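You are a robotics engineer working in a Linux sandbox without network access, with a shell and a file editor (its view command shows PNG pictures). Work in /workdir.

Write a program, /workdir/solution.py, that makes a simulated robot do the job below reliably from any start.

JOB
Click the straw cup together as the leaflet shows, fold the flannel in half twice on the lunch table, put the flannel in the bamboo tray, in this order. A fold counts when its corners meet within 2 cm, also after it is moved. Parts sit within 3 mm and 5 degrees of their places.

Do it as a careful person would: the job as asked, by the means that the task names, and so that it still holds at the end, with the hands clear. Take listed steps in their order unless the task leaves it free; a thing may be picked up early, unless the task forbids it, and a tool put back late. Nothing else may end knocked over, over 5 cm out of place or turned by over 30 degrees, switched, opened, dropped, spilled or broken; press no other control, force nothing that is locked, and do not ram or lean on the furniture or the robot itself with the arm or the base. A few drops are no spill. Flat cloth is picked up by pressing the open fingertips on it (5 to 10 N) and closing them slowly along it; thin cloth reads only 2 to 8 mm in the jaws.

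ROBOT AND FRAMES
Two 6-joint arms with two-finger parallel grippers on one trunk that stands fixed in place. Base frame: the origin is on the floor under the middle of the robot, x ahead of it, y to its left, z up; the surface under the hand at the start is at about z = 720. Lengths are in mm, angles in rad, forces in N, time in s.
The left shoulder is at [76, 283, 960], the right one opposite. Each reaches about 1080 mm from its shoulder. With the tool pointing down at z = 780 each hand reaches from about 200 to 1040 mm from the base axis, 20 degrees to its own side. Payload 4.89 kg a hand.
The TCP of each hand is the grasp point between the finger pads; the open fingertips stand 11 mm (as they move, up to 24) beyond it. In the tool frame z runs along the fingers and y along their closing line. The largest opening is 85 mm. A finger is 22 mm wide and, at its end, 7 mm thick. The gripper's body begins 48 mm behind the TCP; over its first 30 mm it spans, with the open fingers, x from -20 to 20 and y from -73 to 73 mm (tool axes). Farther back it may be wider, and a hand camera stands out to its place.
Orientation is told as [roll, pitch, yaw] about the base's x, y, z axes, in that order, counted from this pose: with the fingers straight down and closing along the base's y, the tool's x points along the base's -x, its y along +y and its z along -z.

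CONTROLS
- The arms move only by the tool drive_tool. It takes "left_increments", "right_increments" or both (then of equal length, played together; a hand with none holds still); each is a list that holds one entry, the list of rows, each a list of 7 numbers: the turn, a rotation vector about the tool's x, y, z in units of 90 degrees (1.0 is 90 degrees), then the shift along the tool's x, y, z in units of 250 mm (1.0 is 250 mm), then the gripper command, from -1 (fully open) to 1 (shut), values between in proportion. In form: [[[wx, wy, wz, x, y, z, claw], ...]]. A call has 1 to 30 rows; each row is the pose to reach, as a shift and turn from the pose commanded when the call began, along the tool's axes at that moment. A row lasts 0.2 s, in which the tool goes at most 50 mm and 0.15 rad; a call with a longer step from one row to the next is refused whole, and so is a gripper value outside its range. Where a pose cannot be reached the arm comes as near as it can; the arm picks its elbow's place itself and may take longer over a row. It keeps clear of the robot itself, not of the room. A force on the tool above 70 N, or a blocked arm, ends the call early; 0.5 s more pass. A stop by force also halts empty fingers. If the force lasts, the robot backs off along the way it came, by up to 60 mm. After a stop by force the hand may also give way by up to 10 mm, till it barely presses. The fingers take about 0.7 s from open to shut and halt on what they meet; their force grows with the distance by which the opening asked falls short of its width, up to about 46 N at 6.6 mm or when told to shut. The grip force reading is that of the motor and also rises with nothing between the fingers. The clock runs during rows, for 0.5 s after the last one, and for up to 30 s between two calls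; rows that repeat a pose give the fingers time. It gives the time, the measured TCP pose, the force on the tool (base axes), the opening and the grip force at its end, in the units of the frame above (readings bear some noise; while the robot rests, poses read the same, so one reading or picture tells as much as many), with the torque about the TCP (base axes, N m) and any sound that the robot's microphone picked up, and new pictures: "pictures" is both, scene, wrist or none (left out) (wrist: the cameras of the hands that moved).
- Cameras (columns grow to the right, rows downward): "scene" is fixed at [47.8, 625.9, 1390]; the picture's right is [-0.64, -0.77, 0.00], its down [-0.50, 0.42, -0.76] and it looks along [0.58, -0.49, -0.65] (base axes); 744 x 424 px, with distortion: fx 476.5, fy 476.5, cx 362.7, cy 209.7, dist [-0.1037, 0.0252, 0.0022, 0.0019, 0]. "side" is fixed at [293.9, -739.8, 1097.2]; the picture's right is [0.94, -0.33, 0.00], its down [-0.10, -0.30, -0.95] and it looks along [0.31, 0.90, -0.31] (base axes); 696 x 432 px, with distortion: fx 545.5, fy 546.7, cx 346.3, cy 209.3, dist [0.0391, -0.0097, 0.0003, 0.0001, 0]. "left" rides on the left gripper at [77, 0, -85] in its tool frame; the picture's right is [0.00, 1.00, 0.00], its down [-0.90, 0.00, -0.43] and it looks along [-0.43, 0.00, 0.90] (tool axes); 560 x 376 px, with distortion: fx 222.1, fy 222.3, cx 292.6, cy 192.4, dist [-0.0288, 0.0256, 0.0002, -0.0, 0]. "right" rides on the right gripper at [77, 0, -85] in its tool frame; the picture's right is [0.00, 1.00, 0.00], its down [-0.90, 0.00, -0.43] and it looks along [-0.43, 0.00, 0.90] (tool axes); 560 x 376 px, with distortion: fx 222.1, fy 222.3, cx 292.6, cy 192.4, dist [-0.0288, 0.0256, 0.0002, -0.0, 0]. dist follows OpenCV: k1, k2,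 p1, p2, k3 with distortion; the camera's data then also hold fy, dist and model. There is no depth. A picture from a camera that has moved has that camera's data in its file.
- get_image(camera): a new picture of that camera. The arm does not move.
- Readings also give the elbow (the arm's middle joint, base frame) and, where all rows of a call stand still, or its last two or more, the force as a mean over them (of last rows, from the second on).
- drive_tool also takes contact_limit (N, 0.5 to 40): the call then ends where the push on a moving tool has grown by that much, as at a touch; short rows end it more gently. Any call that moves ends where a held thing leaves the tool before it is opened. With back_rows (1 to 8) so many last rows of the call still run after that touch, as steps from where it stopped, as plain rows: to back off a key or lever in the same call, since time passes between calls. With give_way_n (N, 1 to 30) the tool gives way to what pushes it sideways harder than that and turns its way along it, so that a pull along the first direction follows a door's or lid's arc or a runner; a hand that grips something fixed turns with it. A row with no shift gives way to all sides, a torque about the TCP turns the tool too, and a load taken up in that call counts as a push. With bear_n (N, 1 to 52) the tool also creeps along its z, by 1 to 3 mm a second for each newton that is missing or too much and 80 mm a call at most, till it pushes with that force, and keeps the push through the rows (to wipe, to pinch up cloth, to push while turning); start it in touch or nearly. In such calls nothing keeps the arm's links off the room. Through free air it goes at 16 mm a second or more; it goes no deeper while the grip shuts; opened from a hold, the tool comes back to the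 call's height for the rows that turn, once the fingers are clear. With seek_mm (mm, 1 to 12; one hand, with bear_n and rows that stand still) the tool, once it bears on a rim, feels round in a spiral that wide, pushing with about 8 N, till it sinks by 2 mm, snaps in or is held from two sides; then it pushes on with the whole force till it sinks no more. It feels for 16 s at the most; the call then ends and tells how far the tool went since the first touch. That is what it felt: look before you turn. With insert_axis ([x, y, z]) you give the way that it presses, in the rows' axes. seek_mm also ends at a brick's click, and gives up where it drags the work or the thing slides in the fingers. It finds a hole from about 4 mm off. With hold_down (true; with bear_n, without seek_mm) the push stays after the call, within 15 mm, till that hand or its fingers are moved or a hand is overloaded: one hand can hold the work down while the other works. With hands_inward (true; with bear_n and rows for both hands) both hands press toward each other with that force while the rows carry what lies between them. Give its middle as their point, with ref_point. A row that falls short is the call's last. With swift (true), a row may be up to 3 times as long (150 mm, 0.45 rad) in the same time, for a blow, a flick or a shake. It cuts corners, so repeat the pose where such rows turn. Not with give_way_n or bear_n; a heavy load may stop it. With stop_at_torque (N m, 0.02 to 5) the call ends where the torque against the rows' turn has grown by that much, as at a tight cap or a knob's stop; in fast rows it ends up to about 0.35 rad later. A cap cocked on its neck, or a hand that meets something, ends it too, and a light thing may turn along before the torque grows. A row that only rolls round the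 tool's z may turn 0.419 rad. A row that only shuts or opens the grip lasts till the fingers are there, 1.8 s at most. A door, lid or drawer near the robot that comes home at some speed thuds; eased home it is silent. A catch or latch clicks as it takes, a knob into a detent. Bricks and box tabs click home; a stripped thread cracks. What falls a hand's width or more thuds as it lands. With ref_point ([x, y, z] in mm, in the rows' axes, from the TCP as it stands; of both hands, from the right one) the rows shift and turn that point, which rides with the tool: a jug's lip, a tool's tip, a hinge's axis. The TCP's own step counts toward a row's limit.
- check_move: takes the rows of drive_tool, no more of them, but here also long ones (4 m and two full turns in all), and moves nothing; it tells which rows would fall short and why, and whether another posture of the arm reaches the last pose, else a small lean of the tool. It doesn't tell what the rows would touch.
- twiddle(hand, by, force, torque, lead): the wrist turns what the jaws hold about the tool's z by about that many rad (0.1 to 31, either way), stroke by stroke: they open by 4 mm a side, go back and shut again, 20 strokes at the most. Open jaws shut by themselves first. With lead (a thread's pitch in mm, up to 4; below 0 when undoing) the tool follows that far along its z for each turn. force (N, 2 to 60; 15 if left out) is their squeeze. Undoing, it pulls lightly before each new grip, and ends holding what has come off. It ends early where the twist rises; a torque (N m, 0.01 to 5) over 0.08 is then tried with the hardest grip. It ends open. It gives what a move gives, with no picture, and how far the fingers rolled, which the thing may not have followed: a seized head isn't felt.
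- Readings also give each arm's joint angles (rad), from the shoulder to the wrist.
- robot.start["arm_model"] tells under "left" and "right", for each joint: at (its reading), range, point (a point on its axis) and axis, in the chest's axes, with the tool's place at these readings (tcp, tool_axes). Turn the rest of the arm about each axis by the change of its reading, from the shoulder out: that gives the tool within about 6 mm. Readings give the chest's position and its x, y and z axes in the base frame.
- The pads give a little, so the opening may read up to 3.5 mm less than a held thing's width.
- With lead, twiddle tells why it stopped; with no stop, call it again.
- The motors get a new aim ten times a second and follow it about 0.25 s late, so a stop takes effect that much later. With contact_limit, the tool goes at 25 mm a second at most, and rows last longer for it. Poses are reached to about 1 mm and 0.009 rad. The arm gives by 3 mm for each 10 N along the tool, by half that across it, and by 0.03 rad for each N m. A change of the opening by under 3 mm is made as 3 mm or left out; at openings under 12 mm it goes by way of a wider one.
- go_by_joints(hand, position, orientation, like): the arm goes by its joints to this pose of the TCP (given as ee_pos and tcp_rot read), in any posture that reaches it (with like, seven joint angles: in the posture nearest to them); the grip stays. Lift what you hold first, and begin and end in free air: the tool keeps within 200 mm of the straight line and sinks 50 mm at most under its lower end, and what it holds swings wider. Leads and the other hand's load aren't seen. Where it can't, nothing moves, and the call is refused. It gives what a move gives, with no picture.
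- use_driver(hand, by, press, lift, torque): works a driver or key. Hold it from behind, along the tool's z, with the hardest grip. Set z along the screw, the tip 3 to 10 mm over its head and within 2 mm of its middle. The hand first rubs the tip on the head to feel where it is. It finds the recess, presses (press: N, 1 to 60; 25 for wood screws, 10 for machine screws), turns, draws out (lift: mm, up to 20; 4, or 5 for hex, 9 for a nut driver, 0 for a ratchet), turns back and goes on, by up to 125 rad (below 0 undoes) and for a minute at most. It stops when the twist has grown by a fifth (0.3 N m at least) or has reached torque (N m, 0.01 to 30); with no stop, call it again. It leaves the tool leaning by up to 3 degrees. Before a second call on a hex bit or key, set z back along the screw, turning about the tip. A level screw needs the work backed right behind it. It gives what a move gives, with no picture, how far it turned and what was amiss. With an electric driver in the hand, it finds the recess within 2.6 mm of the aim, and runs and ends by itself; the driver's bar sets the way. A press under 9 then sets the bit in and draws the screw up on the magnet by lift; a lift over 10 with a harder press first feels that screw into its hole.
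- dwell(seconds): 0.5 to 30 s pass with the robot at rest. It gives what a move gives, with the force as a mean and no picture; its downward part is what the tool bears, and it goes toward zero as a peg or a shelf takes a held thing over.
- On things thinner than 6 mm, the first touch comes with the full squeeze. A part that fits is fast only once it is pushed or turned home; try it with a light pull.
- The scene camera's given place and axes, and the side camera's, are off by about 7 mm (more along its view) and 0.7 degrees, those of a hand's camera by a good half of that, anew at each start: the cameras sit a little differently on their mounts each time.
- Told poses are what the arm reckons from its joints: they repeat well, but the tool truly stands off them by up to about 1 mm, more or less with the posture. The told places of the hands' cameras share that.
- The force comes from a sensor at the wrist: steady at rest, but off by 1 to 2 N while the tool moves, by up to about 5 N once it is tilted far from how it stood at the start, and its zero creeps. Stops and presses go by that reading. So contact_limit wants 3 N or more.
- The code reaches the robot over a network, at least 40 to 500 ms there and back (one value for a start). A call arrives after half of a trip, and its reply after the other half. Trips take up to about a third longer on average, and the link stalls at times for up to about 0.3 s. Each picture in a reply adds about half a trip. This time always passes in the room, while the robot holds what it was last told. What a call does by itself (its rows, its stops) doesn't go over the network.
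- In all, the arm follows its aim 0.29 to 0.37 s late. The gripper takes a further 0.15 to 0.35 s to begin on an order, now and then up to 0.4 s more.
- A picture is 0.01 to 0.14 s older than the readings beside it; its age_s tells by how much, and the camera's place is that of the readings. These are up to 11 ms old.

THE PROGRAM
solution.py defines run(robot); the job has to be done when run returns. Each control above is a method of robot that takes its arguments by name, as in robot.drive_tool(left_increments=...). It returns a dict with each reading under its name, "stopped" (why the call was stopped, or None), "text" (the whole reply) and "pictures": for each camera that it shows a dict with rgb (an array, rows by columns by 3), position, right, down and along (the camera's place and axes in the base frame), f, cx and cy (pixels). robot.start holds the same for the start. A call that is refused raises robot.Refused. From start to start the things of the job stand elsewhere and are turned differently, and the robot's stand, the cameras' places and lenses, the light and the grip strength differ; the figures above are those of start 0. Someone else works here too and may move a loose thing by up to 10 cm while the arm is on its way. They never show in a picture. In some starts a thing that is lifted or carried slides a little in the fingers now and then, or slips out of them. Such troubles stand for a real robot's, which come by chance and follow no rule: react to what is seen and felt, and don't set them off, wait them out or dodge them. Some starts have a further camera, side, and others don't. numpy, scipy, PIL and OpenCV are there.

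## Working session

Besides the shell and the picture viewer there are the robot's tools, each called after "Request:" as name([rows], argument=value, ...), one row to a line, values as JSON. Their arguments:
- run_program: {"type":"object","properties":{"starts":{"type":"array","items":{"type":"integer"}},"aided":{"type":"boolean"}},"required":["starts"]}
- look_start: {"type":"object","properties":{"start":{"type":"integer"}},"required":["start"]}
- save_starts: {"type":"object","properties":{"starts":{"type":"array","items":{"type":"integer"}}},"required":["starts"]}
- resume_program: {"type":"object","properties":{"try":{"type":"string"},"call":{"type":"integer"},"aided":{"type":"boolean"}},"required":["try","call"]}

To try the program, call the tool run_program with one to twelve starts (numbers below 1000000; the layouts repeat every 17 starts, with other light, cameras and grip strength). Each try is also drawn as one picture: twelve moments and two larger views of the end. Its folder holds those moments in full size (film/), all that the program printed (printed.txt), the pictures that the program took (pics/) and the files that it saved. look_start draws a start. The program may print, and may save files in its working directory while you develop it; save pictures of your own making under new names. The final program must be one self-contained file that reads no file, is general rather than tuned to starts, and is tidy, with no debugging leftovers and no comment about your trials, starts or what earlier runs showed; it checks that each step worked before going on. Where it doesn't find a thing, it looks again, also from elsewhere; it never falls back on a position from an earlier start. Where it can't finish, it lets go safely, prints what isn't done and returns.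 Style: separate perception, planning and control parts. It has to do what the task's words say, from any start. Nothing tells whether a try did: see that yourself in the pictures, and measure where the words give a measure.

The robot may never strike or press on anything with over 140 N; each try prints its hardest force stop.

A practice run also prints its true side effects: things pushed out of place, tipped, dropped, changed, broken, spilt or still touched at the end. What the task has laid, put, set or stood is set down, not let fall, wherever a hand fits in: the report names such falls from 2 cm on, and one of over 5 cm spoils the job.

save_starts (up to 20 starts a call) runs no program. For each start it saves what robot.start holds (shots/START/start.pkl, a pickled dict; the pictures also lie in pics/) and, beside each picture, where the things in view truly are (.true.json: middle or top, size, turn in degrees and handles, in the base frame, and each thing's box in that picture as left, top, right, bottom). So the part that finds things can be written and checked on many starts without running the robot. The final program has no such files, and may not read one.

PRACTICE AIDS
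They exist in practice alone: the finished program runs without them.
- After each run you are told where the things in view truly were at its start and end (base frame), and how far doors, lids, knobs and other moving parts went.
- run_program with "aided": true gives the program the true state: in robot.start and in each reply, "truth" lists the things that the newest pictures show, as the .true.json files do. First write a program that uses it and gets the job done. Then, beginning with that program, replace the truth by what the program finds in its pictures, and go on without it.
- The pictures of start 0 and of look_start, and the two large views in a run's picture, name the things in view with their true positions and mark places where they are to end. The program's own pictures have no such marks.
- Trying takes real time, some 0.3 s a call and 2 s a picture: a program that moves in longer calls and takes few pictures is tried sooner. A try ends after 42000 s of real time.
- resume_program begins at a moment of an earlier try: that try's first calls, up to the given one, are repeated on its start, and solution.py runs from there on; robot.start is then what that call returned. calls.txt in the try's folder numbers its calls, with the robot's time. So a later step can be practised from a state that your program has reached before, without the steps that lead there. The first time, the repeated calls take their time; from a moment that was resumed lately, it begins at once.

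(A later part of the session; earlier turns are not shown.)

Request:
run_program(starts=[51,52,54,55,56,57,58,59,145,61,63,66], aided=true)

```text
start 51: the program ran to its end; ended at 254 s after 87 calls; force stops 0; side effects: none; picture: runs/021_start51/film.png
truly, at the start (base frame, mm): two-handled cup holder middle [649.0, -45.0, 756.0], turned -11.0 degrees; white cup liner middle [646.0, -169.0, 773.0], turned -93.0 degrees; purple name band middle [639.0, -264.0, 735.0], turned -93.0 degrees; blue straw middle [644.0, -342.0, 790.0], turned -93.0 degrees; yellow cup lid middle [556.0, -168.0, 742.0], turned -93.0 degrees; pink mouthpiece middle [548.0, -252.0, 743.0], turned -93.0 degrees; green straw cover middle [549.0, -322.0, 762.0], turned -93.0 degrees; flannel middle [595.0, 195.0, 738.0], its own corners [[499.0, 207.0, 723.0], [582.0, 133.0, 723.0], [771.0, 226.0, 723.0], [561.0, 301.0, 725.0]], 38% lying open; lunch table top [750.0, 100.0, 720.0], turned 180.0 degrees; cloth tray top [519.0, 421.0, 725.0], turned -70.0 degrees; cup parts board middle [598.0, -245.0, 742.0], turned -93.0 degrees; bamboo tray middle [519.0, 421.0, 729.0], turned -70.0 degrees; straw cup leaflet middle [914.0, 163.0, 853.0], turned -75.0 degrees
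truly, at the end (base frame, mm): two-handled cup holder middle [447.0, -422.0, 756.0], turned -90.0 degrees; white cup liner middle [646.0, -169.0, 773.0], turned -93.0 degrees; purple name band middle [639.0, -264.0, 735.0], turned -93.0 degrees; blue straw middle [644.0, -342.0, 790.0], turned -93.0 degrees; yellow cup lid middle [556.0, -168.0, 742.0], turned -93.0 degrees; pink mouthpiece middle [548.0, -252.0, 743.0], turned -93.0 degrees; green straw cover middle [549.0, -322.0, 762.0], turned -93.0 degrees; flannel middle [519.0, 413.0, 738.0], its own corners [[555.0, 504.0, 728.0], [542.0, 501.0, 739.0], [545.0, 503.0, 744.0], [537.0, 503.0, 728.0]], 27% lying open; lunch table top [750.0, 100.0, 720.0], turned 180.0 degrees; cloth tray top [519.0, 421.0, 725.0], turned -70.0 degrees; bamboo tray middle [519.0, 421.0, 729.0], turned -70.0 degrees; cup parts board middle [598.0, -245.0, 742.0], turned -93.0 degrees; straw cup leaflet middle [914.0, 163.0, 853.0], turned -75.0 degrees

start 52: the program ran to its end; ended at 255 s after 86 calls; force stops 0; side effects: none; picture: runs/021_start52/film.png
truly, at the start (base frame, mm): two-handled cup holder middle [673.0, -20.0, 756.0], turned 111.0 degrees; white cup liner middle [690.0, -167.0, 773.0], turned -90.0 degrees; purple name band middle [687.0, -263.0, 735.0], turned -90.0 degrees; blue straw middle [695.0, -340.0, 790.0], turned -90.0 degrees; yellow cup lid middle [600.0, -170.0, 742.0], turned -90.0 degrees; pink mouthpiece middle [595.0, -255.0, 743.0], turned -90.0 degrees; green straw cover middle [600.0, -325.0, 762.0], turned -90.0 degrees; flannel middle [645.0, 195.0, 738.0], its own corners [[549.0, 207.0, 723.0], [632.0, 133.0, 723.0], [821.0, 226.0, 723.0], [611.0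, 301.0, 725.0]], 38% lying open; lunch table top [800.0, 100.0, 720.0], turned 180.0 degrees; cloth tray top [665.0, 436.0, 725.0], turned -86.0 degrees; cup parts board middle [645.0, -245.0, 742.0], turned -90.0 degrees; bamboo tray middle [665.0, 436.0, 729.0], turned -86.0 degrees
truly, at the end (base frame, mm): two-handled cup holder middle [497.0, -421.0, 756.0], turned 90.0 degrees; white cup liner middle [690.0, -167.0, 773.0], turned -90.0 degrees; purple name band middle [687.0, -263.0, 735.0], turned -90.0 degrees; blue straw middle [695.0, -340.0, 790.0], turned -90.0 degrees; yellow cup lid middle [600.0, -170.0, 742.0], turned -90.0 degrees; pink mouthpiece middle [595.0, -255.0, 743.0], turned -90.0 degrees; green straw cover middle [600.0, -325.0, 762.0], turned -90.0 degrees; flannel middle [669.0, 429.0, 737.0], its own corners [[737.0, 502.0, 728.0], [739.0, 499.0, 735.0], [723.0, 498.0, 747.0], [731.0, 487.0, 728.0]], 27% lying open; lunch table top [800.0, 100.0, 720.0], turned 180.0 degrees; cloth tray top [665.0, 436.0, 725.0], turned -86.0 degrees; bamboo tray middle [665.0, 436.0, 729.0], turned -86.0 degrees; cup parts board middle [645.0, -245.0, 742.0], turned -90.0 degrees

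start 54: the program ran to its end; ended at 393 s after 118 calls; force stops 0; side effects: face cloth is still touched; picture: runs/021_start54/film.png
truly, at the start (base frame, mm): two-handled cup holder middle [764.0, -62.0, 756.0], turned -139.0 degrees; white cup liner middle [761.0, -222.0, 773.0], turned -95.0 degrees; purple name band middle [750.0, -317.0, 735.0], turned -95.0 degrees; blue straw middle [752.0, -395.0, 790.0], turned -95.0 degrees; yellow cup lid middle [671.0, -218.0, 742.0], turned -95.0 degrees; pink mouthpiece middle [659.0, -302.0, 743.0], turned -95.0 degrees; green straw cover middle [658.0, -372.0, 762.0], turned -95.0 degrees; flannel middle [695.0, 145.0, 738.0], its own corners [[599.0, 157.0, 723.0], [682.0, 83.0, 723.0], [871.0, 176.0, 723.0], [661.0, 251.0, 725.0]], 38% lying open; lunch table top [850.0, 50.0, 720.0], turned 180.0 degrees; cloth tray top [612.0, 354.0, 725.0], turned -65.0 degrees; cup parts board middle [710.0, -296.0, 742.0], turned -95.0 degrees; bamboo tray middle [612.0, 354.0, 729.0], turned -65.0 degrees
truly, at the end (base frame, mm): two-handled cup holder middle [548.0, -479.0, 756.0], turned -90.0 degrees; white cup liner middle [761.0, -222.0, 773.0], turned -95.0 degrees; purple name band middle [750.0, -317.0, 735.0], turned -95.0 degrees; blue straw middle [752.0, -395.0, 790.0], turned -95.0 degrees; yellow cup lid middle [671.0, -218.0, 742.0], turned -95.0 degrees; pink mouthpiece middle [659.0, -302.0, 743.0], turned -95.0 degrees; green straw cover middle [658.0, -372.0, 762.0], turned -95.0 degrees; flannel middle [726.0, -13.0, 726.0], its own corners [[556.0, 86.0, 723.0], [662.0, -181.0, 738.0], [850.0, -133.0, 723.0], [830.0, 149.0, 729.0]], 82% lying open; lunch table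 top [850.0, 50.0, 720.0], turned 180.0 degrees; cloth tray top [612.0, 354.0, 725.0], turned -65.0 degrees; cup parts board middle [710.0, -296.0, 742.0], turned -95.0 degrees; straw cup leaflet middle [1021.0, 23.0, 853.0], turned -73.0 degrees; bamboo tray middle [612.0, 354.0, 729.0], turned -65.0 degrees

start 55: the program ran to its end; ended at 265 s after 87 calls; force stops 0; side effects: none; picture: runs/021_start55/film.png
truly, at the start (base frame, mm): two-handled cup holder middle [733.0, -114.0, 756.0], turned 162.0 degrees; white cup liner middle [740.0, -267.0, 773.0], turned -90.0 degrees; purple name band middle [737.0, -363.0, 735.0], turned -90.0 degrees; blue straw middle [745.0, -440.0, 790.0], turned -90.0 degrees; yellow cup lid middle [650.0, -270.0, 742.0], turned -90.0 degrees; pink mouthpiece middle [586.0, -273.0, 728.0], turned -20.0 degrees; green straw cover middle [650.0, -425.0, 762.0], turned -90.0 degrees; flannel middle [695.0, 95.0, 738.0], its own corners [[599.0, 107.0, 723.0], [682.0, 33.0, 723.0], [871.0, 126.0, 723.0], [661.0, 201.0, 725.0]], 38% lying open; lunch table top [850.0, 0.0, 720.0], turned 180.0 degrees; cloth tray top [611.0, 342.0, 725.0], turned -60.0 degrees; bamboo tray middle [611.0, 342.0, 729.0], turned -60.0 degrees; cup parts board middle [695.0, -345.0, 742.0], turned -90.0 degrees
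truly, at the end (base frame, mm): two-handled cup holder middle [548.0, -522.0, 756.0], turned 90.0 degrees; white cup liner middle [740.0, -267.0, 773.0], turned -90.0 degrees; purple name band middle [737.0, -363.0, 735.0], turned -90.0 degrees; blue straw middle [745.0, -440.0, 790.0], turned -90.0 degrees; yellow cup lid middle [650.0, -270.0, 742.0], turned -90.0 degrees; pink mouthpiece middle [586.0, -273.0, 728.0], turned -20.0 degrees; green straw cover middle [650.0, -425.0, 762.0], turned -90.0 degrees; flannel middle [606.0, 335.0, 740.0], its own corners [[627.0, 432.0, 733.0], [633.0, 431.0, 738.0], [632.0, 412.0, 751.0], [621.0, 423.0, 728.0]], 26% lying open; lunch table top [850.0, 0.0, 720.0], turned 180.0 degrees; cloth tray top [611.0, 342.0, 725.0], turned -60.0 degrees; bamboo tray middle [611.0, 342.0, 729.0], turned -60.0 degrees; cup parts board middle [695.0, -345.0, 742.0], turned -90.0 degrees

start 56: the program ran to its end; ended at 256 s after 86 calls; force stops 0; side effects: none; picture: runs/021_start56/film.png
truly, at the start (base frame, mm): two-handled cup holder middle [703.0, -32.0, 756.0], turned 85.0 degrees; white cup liner middle [746.0, -168.0, 773.0], turned -94.0 degrees; purple name band middle [736.0, -263.0, 735.0], turned -94.0 degrees; blue straw middle [739.0, -341.0, 790.0], turned -94.0 degrees; yellow cup lid middle [656.0, -165.0, 742.0], turned -94.0 degrees; pink mouthpiece middle [645.0, -249.0, 743.0], turned -94.0 degrees; green straw cover middle [645.0, -319.0, 762.0], turned -94.0 degrees; flannel middle [696.0, 194.0, 739.0], its own corners [[600.0, 207.0, 723.0], [682.0, 133.0, 723.0], [871.0, 224.0, 723.0], [663.0, 288.0, 757.0]], 36% lying open; lunch table top [850.0, 100.0, 720.0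], turned 180.0 degrees; cloth tray top [705.0, 381.0, 725.0], turned -86.0 degrees; cup parts board middle [696.0, -243.0, 742.0], turned -94.0 degrees; bamboo tray middle [705.0, 381.0, 729.0], turned -86.0 degrees
truly, at the end (base frame, mm): two-handled cup holder middle [549.0, -424.0, 756.0], turned 90.0 degrees; white cup liner middle [746.0, -168.0, 773.0], turned -94.0 degrees; purple name band middle [736.0, -263.0, 735.0], turned -94.0 degrees; blue straw middle [739.0, -341.0, 790.0], turned -94.0 degrees; yellow cup lid middle [656.0, -165.0, 742.0], turned -94.0 degrees; pink mouthpiece middle [645.0, -249.0, 743.0], turned -94.0 degrees; green straw cover middle [645.0, -319.0, 762.0], turned -94.0 degrees; flannel middle [706.0, 390.0, 738.0], its own corners [[772.0, 463.0, 728.0], [774.0, 460.0, 736.0], [759.0, 457.0, 750.0], [770.0, 447.0, 730.0]], 26% lying open; lunch table top [850.0, 100.0, 720.0], turned 180.0 degrees; cloth tray top [705.0, 382.0, 725.0], turned -86.0 degrees; bamboo tray middle [705.0, 382.0, 729.0], turned -86.0 degrees; cup parts board middle [696.0, -243.0, 742.0], turned -94.0 degrees; straw cup leaflet middle [1005.0, 68.0, 853.0], turned -102.0 degrees

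start 57: the program ran to its end; ended at 306 s after 94 calls; force stops 0; side effects: none; picture: runs/021_start57/film.png
truly, at the start (base frame, mm): two-handled cup holder middle [713.0, -18.0, 756.0], turned 83.0 degrees; white cup liner middle [745.0, -168.0, 773.0], turned -84.0 degrees; purple name band middle [751.0, -263.0, 735.0], turned -84.0 degrees; blue straw middle [767.0, -339.0, 790.0], turned -84.0 degrees; yellow cup lid middle [656.0, -179.0, 742.0], turned -84.0 degrees; pink mouthpiece middle [577.0, -191.0, 728.0], turned -60.0 degrees; green straw cover middle [671.0, -334.0, 762.0], turned -84.0 degrees; flannel middle [695.0, 195.0, 738.0], its own corners [[599.0, 207.0, 723.0], [682.0, 133.0, 723.0], [871.0, 226.0, 723.0], [665.0, 300.0, 724.0]], 37% lying open; lunch table top [850.0, 100.0, 720.0], turned 180.0 degrees; cloth tray top [651.0, 406.0, 725.0], turned -83.0 degrees; cup parts board middle [708.0, -250.0, 742.0], turned -84.0 degrees; bamboo tray middle [651.0, 406.0, 729.0], turned -83.0 degrees
truly, at the end (base frame, mm): two-handled cup holder middle [546.0, -434.0, 756.0], turned 90.0 degrees; white cup liner middle [745.0, -168.0, 773.0], turned -84.0 degrees; purple name band middle [751.0, -263.0, 735.0], turned -84.0 degrees; blue straw middle [767.0, -339.0, 790.0], turned -84.0 degrees; yellow cup lid middle [656.0, -179.0, 742.0], turned -84.0 degrees; pink mouthpiece middle [577.0, -191.0, 728.0], turned -60.0 degrees; green straw cover middle [671.0, -334.0, 762.0], turned -84.0 degrees; flannel middle [655.0, 406.0, 738.0], its own corners [[710.0, 484.0, 728.0], [699.0, 492.0, 732.0], [704.0, 485.0, 749.0], [688.0, 480.0, 728.0]], 26% lying open; lunch table top [850.0, 100.0, 720.0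], turned 180.0 degrees; cloth tray top [651.0, 406.0, 725.0], turned -83.0 degrees; bamboo tray middle [651.0, 406.0, 729.0], turned -83.0 degrees; cup parts board middle [708.0, -250.0, 742.0], turned -84.0 degrees; straw cup leaflet middle [1029.0, 120.0, 853.0], turned -104.0 degrees

start 58: the program ran to its end; ended at 356 s after 112 calls; force stops 0; side effects: none; picture: runs/021_start58/film.png
truly, at the start (base frame, mm): two-handled cup holder middle [690.0, -163.0, 756.0], turned 174.0 degrees; white cup liner middle [690.0, -317.0, 773.0], turned -90.0 degrees; purple name band middle [731.0, -418.0, 734.0], turned -90.0 degrees; blue straw middle [695.0, -490.0, 790.0], turned -90.0 degrees; yellow cup lid middle [600.0, -320.0, 742.0], turned -90.0 degrees; pink mouthpiece middle [755.0, -325.0, 728.0], turned -67.0 degrees; green straw cover middle [600.0, -475.0, 762.0], turned -90.0 degrees; flannel middle [646.0, 38.0, 741.0], its own corners [[523.0, 43.0, 729.0], [632.0, -13.0, 723.0], [795.0, 11.0, 724.0], [627.0, 156.0, 728.0]], 34% lying open; lunch table top [800.0, -50.0, 720.0], turned 180.0 degrees; cloth tray top [647.0, 211.0, 725.0], turned -79.0 degrees; bamboo tray middle [647.0, 211.0, 729.0], turned -79.0 degrees; cup parts board middle [645.0, -395.0, 742.0], turned -90.0 degrees
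truly, at the end (base frame, mm): two-handled cup holder middle [497.0, -568.0, 756.0], turned 90.0 degrees; white cup liner middle [692.0, -327.0, 773.0], turned -91.0 degrees; purple name band middle [731.0, -418.0, 734.0], turned -90.0 degrees; blue straw middle [695.0, -490.0, 790.0], turned -90.0 degrees; yellow cup lid middle [600.0, -320.0, 742.0], turned -90.0 degrees; pink mouthpiece middle [755.0, -325.0, 728.0], turned -67.0 degrees; green straw cover middle [600.0, -475.0, 762.0], turned -90.0 degrees; flannel middle [638.0, 224.0, 738.0], its own corners [[698.0, 303.0, 728.0], [674.0, 305.0, 735.0], [719.0, 285.0, 728.0], [682.0, 298.0, 735.0]], 28% lying open; lunch table top [800.0, -50.0, 720.0], turned 180.0 degrees; cloth tray top [649.0, 223.0, 725.0], turned -79.0 degrees; bamboo tray middle [649.0, 223.0, 729.0], turned -79.0 degrees; cup parts board middle [645.0, -395.0, 742.0], turned -90.0 degrees

start 59: the program ran to its end; ended at 267 s after 87 calls; force stops 0; side effects: none; picture: runs/021_start59/film.png
truly, at the start (base frame, mm): two-handled cup holder middle [749.0, 29.0, 756.0], turned -30.0 degrees; white cup liner middle [738.0, -119.0, 773.0], turned -91.0 degrees; purple name band middle [734.0, -215.0, 735.0], turned -91.0 degrees; blue straw middle [742.0, -292.0, 790.0], turned -91.0 degrees; yellow cup lid middle [648.0, -121.0, 742.0], turned -91.0 degrees; pink mouthpiece middle [642.0, -206.0, 743.0], turned -91.0 degrees; green straw cover middle [647.0, -276.0, 762.0], turned -91.0 degrees; flannel middle [696.0, 244.0, 739.0], its own corners [[599.0, 256.0, 723.0], [682.0, 183.0, 723.0], [871.0, 275.0, 723.0], [661.0, 351.0, 725.0]], 38% lying open; lunch table top [850.0, 150.0, 720.0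], turned 180.0 degrees; cloth tray top [711.0, 452.0, 725.0], turned -101.0 degrees; cup parts board middle [693.0, -196.0, 742.0], turned -91.0 degrees; bamboo tray middle [711.0, 452.0, 729.0], turned -101.0 degrees
truly, at the end (base frame, mm): two-handled cup holder middle [547.0, -372.0, 756.0], turned -90.0 degrees; white cup liner middle [738.0, -119.0, 773.0], turned -91.0 degrees; purple name band middle [734.0, -215.0, 735.0], turned -91.0 degrees; blue straw middle [742.0, -292.0, 790.0], turned -91.0 degrees; yellow cup lid middle [648.0, -121.0, 742.0], turned -91.0 degrees; pink mouthpiece middle [642.0, -206.0, 743.0], turned -91.0 degrees; green straw cover middle [647.0, -276.0, 762.0], turned -91.0 degrees; flannel middle [706.0, 452.0, 737.0], its own corners [[784.0, 512.0, 728.0], [786.0, 511.0, 735.0], [768.0, 514.0, 747.0], [777.0, 500.0, 728.0]], 27% lying open; lunch table top [850.0, 150.0, 720.0], turned 180.0 degrees; cloth tray top [711.0, 452.0, 725.0], turned -101.0 degrees; bamboo tray middle [711.0, 452.0, 729.0], turned -101.0 degrees; cup parts board middle [693.0, -196.0, 742.0], turned -91.0 degrees; straw cup leaflet middle [1020.0, 261.0, 853.0], turned -108.0 degrees

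start 145: the program ran to its end; ended at 309 s after 100 calls; force stops 0; side effects: none; picture: runs/021_start145/film.png
truly, at the start (base frame, mm): two-handled cup holder middle [707.0, -201.0, 756.0], turned -3.0 degrees; white cup liner middle [687.0, -318.0, 773.0], turned -92.0 degrees; purple name band middle [681.0, -414.0, 735.0], turned -92.0 degrees; blue straw middle [686.0, -491.0, 790.0], turned -92.0 degrees; yellow cup lid middle [597.0, -318.0, 742.0], turned -92.0 degrees; pink mouthpiece middle [589.0, -403.0, 743.0], turned -92.0 degrees; green straw cover middle [592.0, -473.0, 762.0], turned -92.0 degrees; flannel middle [645.0, 45.0, 738.0], its own corners [[549.0, 57.0, 723.0], [632.0, -17.0, 723.0], [821.0, 76.0, 723.0], [611.0, 151.0, 725.0]], 38% lying open; lunch table top [800.0, -50.0, 720.0], turned 180.0 degrees; cloth tray top [546.0, 285.0, 725.0], turned -93.0 degrees; cup parts board middle [639.0, -394.0, 742.0], turned -92.0 degrees; bamboo tray middle [546.0, 285.0, 729.0], turned -93.0 degrees
truly, at the end (base frame, mm): two-handled cup holder middle [497.0, -573.0, 756.0], turned -90.0 degrees; white cup liner middle [687.0, -318.0, 773.0], turned -92.0 degrees; purple name band middle [681.0, -414.0, 735.0], turned -92.0 degrees; blue straw middle [686.0, -491.0, 790.0], turned -92.0 degrees; yellow cup lid middle [597.0, -318.0, 742.0], turned -92.0 degrees; pink mouthpiece middle [589.0, -403.0, 743.0], turned -92.0 degrees; green straw cover middle [592.0, -473.0, 762.0], turned -92.0 degrees; flannel middle [589.0, 296.0, 741.0], its own corners [[632.0, 373.0, 728.0], [634.0, 371.0, 736.0], [622.0, 365.0, 754.0], [620.0, 370.0, 728.0]], 25% lying open; lunch table top [800.0, -50.0, 720.0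], turned 180.0 degrees; cloth tray top [550.0, 281.0, 725.0], turned -94.0 degrees; bamboo tray middle [550.0, 281.0, 729.0], turned -94.0 degrees; cup parts board middle [639.0, -394.0, 742.0], turned -92.0 degrees; straw cup leaflet middle [978.0, 36.0, 853.0], turned -90.0 degrees

start 61: the program ran to its end; ended at 300 s after 94 calls; force stops 0; side effects: none; picture: runs/021_start61/film.png
truly, at the start (base frame, mm): two-handled cup holder middle [752.0, -77.0, 756.0], turned -5.0 degrees; white cup liner middle [800.0, -220.0, 769.0], turned 107.0 degrees; purple name band middle [737.0, -313.0, 735.0], turned -90.0 degrees; blue straw middle [745.0, -390.0, 790.0], turned -90.0 degrees; yellow cup lid middle [650.0, -220.0, 742.0], turned -90.0 degrees; pink mouthpiece middle [645.0, -305.0, 743.0], turned -90.0 degrees; green straw cover middle [650.0, -375.0, 762.0], turned -90.0 degrees; flannel middle [695.0, 145.0, 739.0], its own corners [[599.0, 156.0, 723.0], [682.0, 83.0, 723.0], [870.0, 173.0, 723.0], [658.0, 243.0, 744.0]], 37% lying open; lunch table top [850.0, 50.0, 720.0], turned 180.0 degrees; cloth tray top [637.0, 355.0, 725.0], turned -103.0 degrees; cup parts board middle [695.0, -295.0, 742.0], turned -90.0 degrees; bamboo tray middle [637.0, 355.0, 729.0], turned -103.0 degrees
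truly, at the end (base frame, mm): two-handled cup holder middle [546.0, -466.0, 756.0], turned -93.0 degrees; white cup liner middle [800.0, -220.0, 769.0], turned 107.0 degrees; purple name band middle [737.0, -313.0, 735.0], turned -90.0 degrees; blue straw middle [745.0, -390.0, 790.0], turned -90.0 degrees; yellow cup lid middle [650.0, -220.0, 742.0], turned -90.0 degrees; pink mouthpiece middle [645.0, -305.0, 743.0], turned -90.0 degrees; green straw cover middle [650.0, -375.0, 762.0], turned -90.0 degrees; flannel middle [633.0, 356.0, 739.0], its own corners [[588.0, 442.0, 732.0], [592.0, 442.0, 738.0], [592.0, 426.0, 750.0], [592.0, 438.0, 728.0]], 26% lying open; lunch table top [850.0, 50.0, 720.0], turned 180.0 degrees; cloth tray top [637.0, 355.0, 725.0], turned -103.0 degrees; bamboo tray middle [637.0, 355.0, 729.0], turned -103.0 degrees; cup parts board middle [695.0, -295.0, 742.0], turned -90.0 degrees; straw cup leaflet middle [1033.0, 112.0, 853.0], turned -80.0 degrees

start 63: the program ran to its end; ended at 360 s after 112 calls; force stops 0; side effects: none; picture: runs/021_start63/film.png
truly, at the start (base frame, mm): two-handled cup holder middle [682.0, 9.0, 756.0], turned -168.0 degrees; white cup liner middle [690.0, -117.0, 773.0], turned -90.0 degrees; purple name band middle [687.0, -213.0, 735.0], turned -90.0 degrees; blue straw middle [695.0, -290.0, 790.0], turned -90.0 degrees; yellow cup lid middle [600.0, -120.0, 742.0], turned -90.0 degrees; pink mouthpiece middle [595.0, -205.0, 743.0], turned -90.0 degrees; green straw cover middle [600.0, -275.0, 762.0], turned -90.0 degrees; flannel middle [645.0, 245.0, 740.0], its own corners [[550.0, 258.0, 723.0], [632.0, 183.0, 723.0], [820.0, 278.0, 723.0], [613.0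, 352.0, 741.0]], 37% lying open; lunch table top [800.0, 150.0, 720.0], turned 180.0 degrees; cloth tray top [576.0, 444.0, 725.0], turned -111.0 degrees; cup parts board middle [645.0, -195.0, 742.0], turned -90.0 degrees; bamboo tray middle [576.0, 444.0, 729.0], turned -111.0 degrees
truly, at the end (base frame, mm): two-handled cup holder middle [498.0, -369.0, 756.0], turned -90.0 degrees; white cup liner middle [690.0, -117.0, 773.0], turned -90.0 degrees; purple name band middle [687.0, -213.0, 735.0], turned -90.0 degrees; blue straw middle [695.0, -290.0, 790.0], turned -90.0 degrees; yellow cup lid middle [600.0, -120.0, 742.0], turned -90.0 degrees; pink mouthpiece middle [595.0, -205.0, 743.0], turned -90.0 degrees; green straw cover middle [600.0, -275.0, 762.0], turned -90.0 degrees; flannel middle [571.0, 505.0, 737.0], its own corners [[538.0, 604.0, 728.0], [544.0, 603.0, 733.0], [544.0, 588.0, 747.0], [553.0, 579.0, 728.0]], 28% lying open; lunch table top [800.0, 150.0, 720.0], turned 180.0 degrees; cloth tray top [565.0, 505.0, 725.0], turned -104.0 degrees; bamboo tray middle [565.0, 505.0, 729.0], turned -104.0 degrees; cup parts board middle [645.0, -195.0, 742.0], turned -90.0 degrees

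start 66: the program ran to its end; ended at 268 s after 87 calls; force stops 0; side effects: none; picture: runs/021_start66/film.png
truly, at the start (base frame, mm): two-handled cup holder middle [709.0, -54.0, 756.0], turned 176.0 degrees; white cup liner middle [690.0, -167.0, 773.0], turned -90.0 degrees; purple name band middle [687.0, -263.0, 735.0], turned -90.0 degrees; blue straw middle [695.0, -340.0, 790.0], turned -90.0 degrees; yellow cup lid middle [600.0, -170.0, 742.0], turned -90.0 degrees; pink mouthpiece middle [595.0, -255.0, 743.0], turned -90.0 degrees; green straw cover middle [600.0, -325.0, 762.0], turned -90.0 degrees; flannel middle [645.0, 195.0, 739.0], its own corners [[550.0, 207.0, 723.0], [632.0, 133.0, 723.0], [819.0, 223.0, 723.0], [607.0, 297.0, 740.0]], 36% lying open; lunch table top [800.0, 100.0, 720.0], turned 180.0 degrees; cloth tray top [599.0, 415.0, 725.0], turned -111.0 degrees; cup parts board middle [645.0, -245.0, 742.0], turned -90.0 degrees; bamboo tray middle [599.0, 415.0, 729.0], turned -111.0 degrees; straw cup leaflet middle [974.0, 219.0, 853.0], turned -77.0 degrees
truly, at the end (base frame, mm): two-handled cup holder middle [496.0, -421.0, 756.0], turned 90.0 degrees; white cup liner middle [690.0, -167.0, 773.0], turned -90.0 degrees; purple name band middle [687.0, -263.0, 735.0], turned -90.0 degrees; blue straw middle [695.0, -340.0, 790.0], turned -90.0 degrees; yellow cup lid middle [600.0, -170.0, 742.0], turned -90.0 degrees; pink mouthpiece middle [595.0, -255.0, 743.0], turned -90.0 degrees; green straw cover middle [600.0, -325.0, 762.0], turned -90.0 degrees; flannel middle [594.0, 412.0, 738.0], its own corners [[569.0, 504.0, 728.0], [568.0, 506.0, 735.0], [555.0, 496.0, 743.0], [585.0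, 498.0, 728.0]], 27% lying open; lunch table top [800.0, 100.0, 720.0], turned 180.0 degrees; cloth tray top [599.0, 415.0, 725.0], turned -111.0 degrees; bamboo tray middle [599.0, 415.0, 729.0], turned -111.0 degrees; cup parts board middle [645.0, -245.0, 742.0], turned -90.0 degrees; straw cup leaflet middle [974.0, 219.0, 853.0], turned -77.0 degrees
```

```bash
cd /workdir; python3 tmp/fs2.py 021
```

```text
021_start145 9LINE:149,SKEW:2.5 
   spread: (0.38 t55) (0.42 t50) f4/-0 g3.6 f4/0 g4.8 (1.0 t10 [294,297,294,296]r7) 
   fold_o: f5/5 f4/4 g7.2 g9,11 s10,10 t25 [301,150,304,147]r9 
   fold_a: f8/1 g7.2 MAX 19 [[8,10],[-1,11],[-6,-3]] z[3,8,14,22] t36 [156,146,144,150]r6 
   put_in: f15/-0 g10.3 MAX 13 [[4,9],[-2,13],[-5,0]] z[8,11,16,29] t34 [164,151,151,149]r11 f19/4 g11.5 MAX 14 [[-1,12],[-3,14],[-5,0]] z[8,8,16,34] t62 [155,126,134,173]r43
021_start51 0LINE:147,SKEW:0 
   spread: (0.38 t55) (0.4 t50) f4/-0 g4.8 f4/-0 g6.4 (0.99 t12 [294,295,293,299]r11) 
   fold_o: f4/4 f5/5 g7.1 g-14,4 s17,30 t36 [311,152,298,127]r14 
   fold_a: f7/-0 g6.9 MAX 23 [[-13,19],[-12,4],[-15,9]] z[3,8,15,24] t36 [156,160,153,150]r13 
   put_in: f14/-1 g9.2 MAX 18 [[-8,16],[-4,3],[-4,7]] z[8,8,19,24] t43 [158,153,149,162]r12
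021_start52 1LINE:151,SKEW:0 
   spread: (0.38 t55) (0.38 t50) f4/-0 g3.5 f4/-1 g5.9 (0.99 t11 [295,297,295,296]r8) 
   fold_o: f4/4 f4/4 g6.8 g12,12 s7,7 t25 [297,150,304,146]r6 
   fold_a: f7/-1 g8.4 MAX 18 [[11,7],[6,11],[-1,-6]] z[3,8,20,21] t41 [151,141,142,140]r6 
   put_in: f14/-1 g11.1 MAX 16 [[15,6],[12,8],[11,-8]] z[8,8,15,27] t42 [144,146,144,152]r11
021_start54 3LINE:149,SKEW:2.5 
   spread: (0.38 t55) (0.4 t50) f3/-1 g4.8 f4/-1 g7.6 (1.0 t12 [297,297,294,296]r9) 
   fold_o: f4/4 f3/3 g7.2 g15,14 s10,8 t29 [304,143,305,115]r16 !! not lie on each other 
   spread: (0.5 t29) f6/-1 g4.4 f7/-1 g3.6 (0.68 t28) !!nnel does not lie flat 
   spread: (0.68 t28) (0.66 t29) f7/-1 g4.8 f6/-1 g5.5 (0.82 t45 [378,234,262,293]r47) !!nnel does not lie flat 
   spread: (0.82 t45 [380,240,258,290]r47) !!!! CAP
021_start55 4LINE:147,SKEW:0 
   spread: (0.38 t55) (0.42 t51) f4/-0 g3.6 f4/-0 g6.0 (0.99 t14 [295,298,294,297]r10) 
   fold_o: f5/5 f4/4 g6.9 g18,14 s26,12 t34 [306,136,301,129]r11 
   fold_a: f7/-0 g7.2 MAX 32 [[22,24],[14,27],[0,16]] z[2,14,20,26] t69 [162,147,151,124]r11 
   put_in: f15/-0 g9.3 MAX 21 [[5,10],[1,14],[-15,4]] z[8,13,18,31] t66 [143,159,135,164]r13
021_start56 5LINE:151,SKEW:0 
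   spread: (0.36 t55) (0.4 t52) f4/-0 g3.6 f4/-0 g5.6 (1.0 t10 [293,296,295,300]r8) 
   fold_o: f4/4 f4/4 g7.2 g12,14 s7,8 t27 [298,151,303,143]r8 
   fold_a: f7/-0 g6.8 MAX 18 [[12,7],[5,10],[-2,-5]] z[3,8,13,20] t53 [154,147,144,142]r6 
   put_in: f14/-1 g11.2 MAX 16 [[16,2],[13,4],[10,-11]] z[10,8,16,30] t50 [150,156,143,153]r8
021_start57 6LINE:149,SKEW:2.5 
   spread: (0.37 t55) (0.37 t49) f4/-0 g3.5 f3/-0 g6.1 (0.99 t12 [293,295,296,299]r7) 
   fold_o: f4/4 f4/4 g7.2 g-3,10 s15,15 t22 [312,150,300,147]r15 
   fold_a: f7/-0 g6.7 MAX 17 [[-2,16],[-2,10],[-15,8]] z[3,8,14,22] t37 [149,141,140,138]r7 
   put_in: f13/-1 g9.3 MAX 22 [[-2,22],[9,14],[1,17]] z[8,8,12,29] t40 [145,140,147,149]r11
021_start58 7LINE:147,SKEW:0 
   spread: (0.34 t56) (0.36 t48) f10/-0 g4.5 f4/-0 g6.0 (0.91 t24 [302,295,243,294]r18) !!nnel does not lie flat 
   spread: (0.91 t24 [306,299,247,298]r16) f4/-0 g4.8 f5/-0 g4.5 (1.0 t10 [295,296,297,296]r6) 
   fold_o: f5/5 f4/4 g6.5 g-1,19 s19,19 t25 [315,144,293,145]r20 
   fold_a: f8/-0 g5.2 MAX 45 [[-2,19],[7,-5],[-17,33]] z[9,3,12,3] t48 [169,159,157,128]r22 
   put_in: f14/-1 g7.5 MAX 49 [[3,17],[8,-7],[-18,35]] z[15,8,15,8] t54 [164,159,150,170]r21
021_start59 8LINE:151,SKEW:0 
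   spread: (0.38 t55) (0.4 t51) f5/-1 g3.5 f4/-0 g6.5 (1.0 t12 [293,299,298,297]r10) 
   fold_o: f4/4 f4/4 g6.8 g8,10 s3,1 t24 [297,151,303,147]r6 
   fold_a: f8/-0 g8.8 MAX 20 [[8,3],[-1,9],[-4,-11]] z[3,8,20,22] t35 [149,150,140,145]r8 
   put_in: f14/-1 g10.8 MAX 18 [[13,6],[12,8],[13,-11]] z[8,8,15,27] t40 [146,145,146,151]r12
021_start61 10LINE:147,SKEW:0 
   spread: (0.37 t55) (0.39 t53) f4/-0 g5.5 f4/-0 g7.3 (0.99 t13 [294,295,299,293]r10) 
   fold_o: f5/5 f4/4 g7.7 g12,13 s7,8 t29 [299,134,297,128]r15 
   fold_a: f8/-0 g7.3 MAX 23 [[12,6],[4,9],[-6,-8]] z[3,7,16,21] t48 [150,147,138,148]r7 
   put_in: f13/-1 g12.1 MAX 16 [[5,3],[1,4],[-4,-11]] z[8,12,18,30] t41 [149,149,144,146]r6
021_start63 12LINE:151,SKEW:0 
   spread: (0.37 t55) (0.43 t52) f4/-0 g4.0 f4/-0 g5.9 (0.99 t11 [294,295,299,295]r11) 
   fold_o: f4/4 f5/5 g6.8 g14,14 s6,7 t26 [299,150,305,144]r6 
   fold_a: f8/-1 g11.2 MAX 21 [[14,5],[6,9],[-2,-7]] z[3,7,16,23] t55 [151,147,142,136]r6 
   put_in: f13/-1 g8.8 MAX 22 [[19,10],[16,14],[6,0]] z[8,8,16,28] t50 [164,154,141,138]r12 f18/4 g10.3 MAX 29 [[25,15],[19,17],[12,4]] z[8,8,13,27] t45 [163,147,151,143]r17
021_start66 15LINE:149,SKEW:2.5 
   spread: (0.36 t55) (0.4 t52) f4/-0 g3.5 f4/-1 g7.0 (1.0 t14 [294,298,295,295]r8) 
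   fold_o: f4/4 f5/5 g6.4 g20,4 s-1,25 t35 [297,127,295,134]r40 
   fold_a: f7/-0 g6.7 MAX 26 [[20,-1],[16,-3],[20,-17]] z[3,3,11,17] t47 [144,157,152,149]r15 
   put_in: f13/-1 g11.5 MAX 30 [[17,-3],[19,-1],[25,-16]] z[8,8,15,23] t40 [148,152,159,154]r12
```

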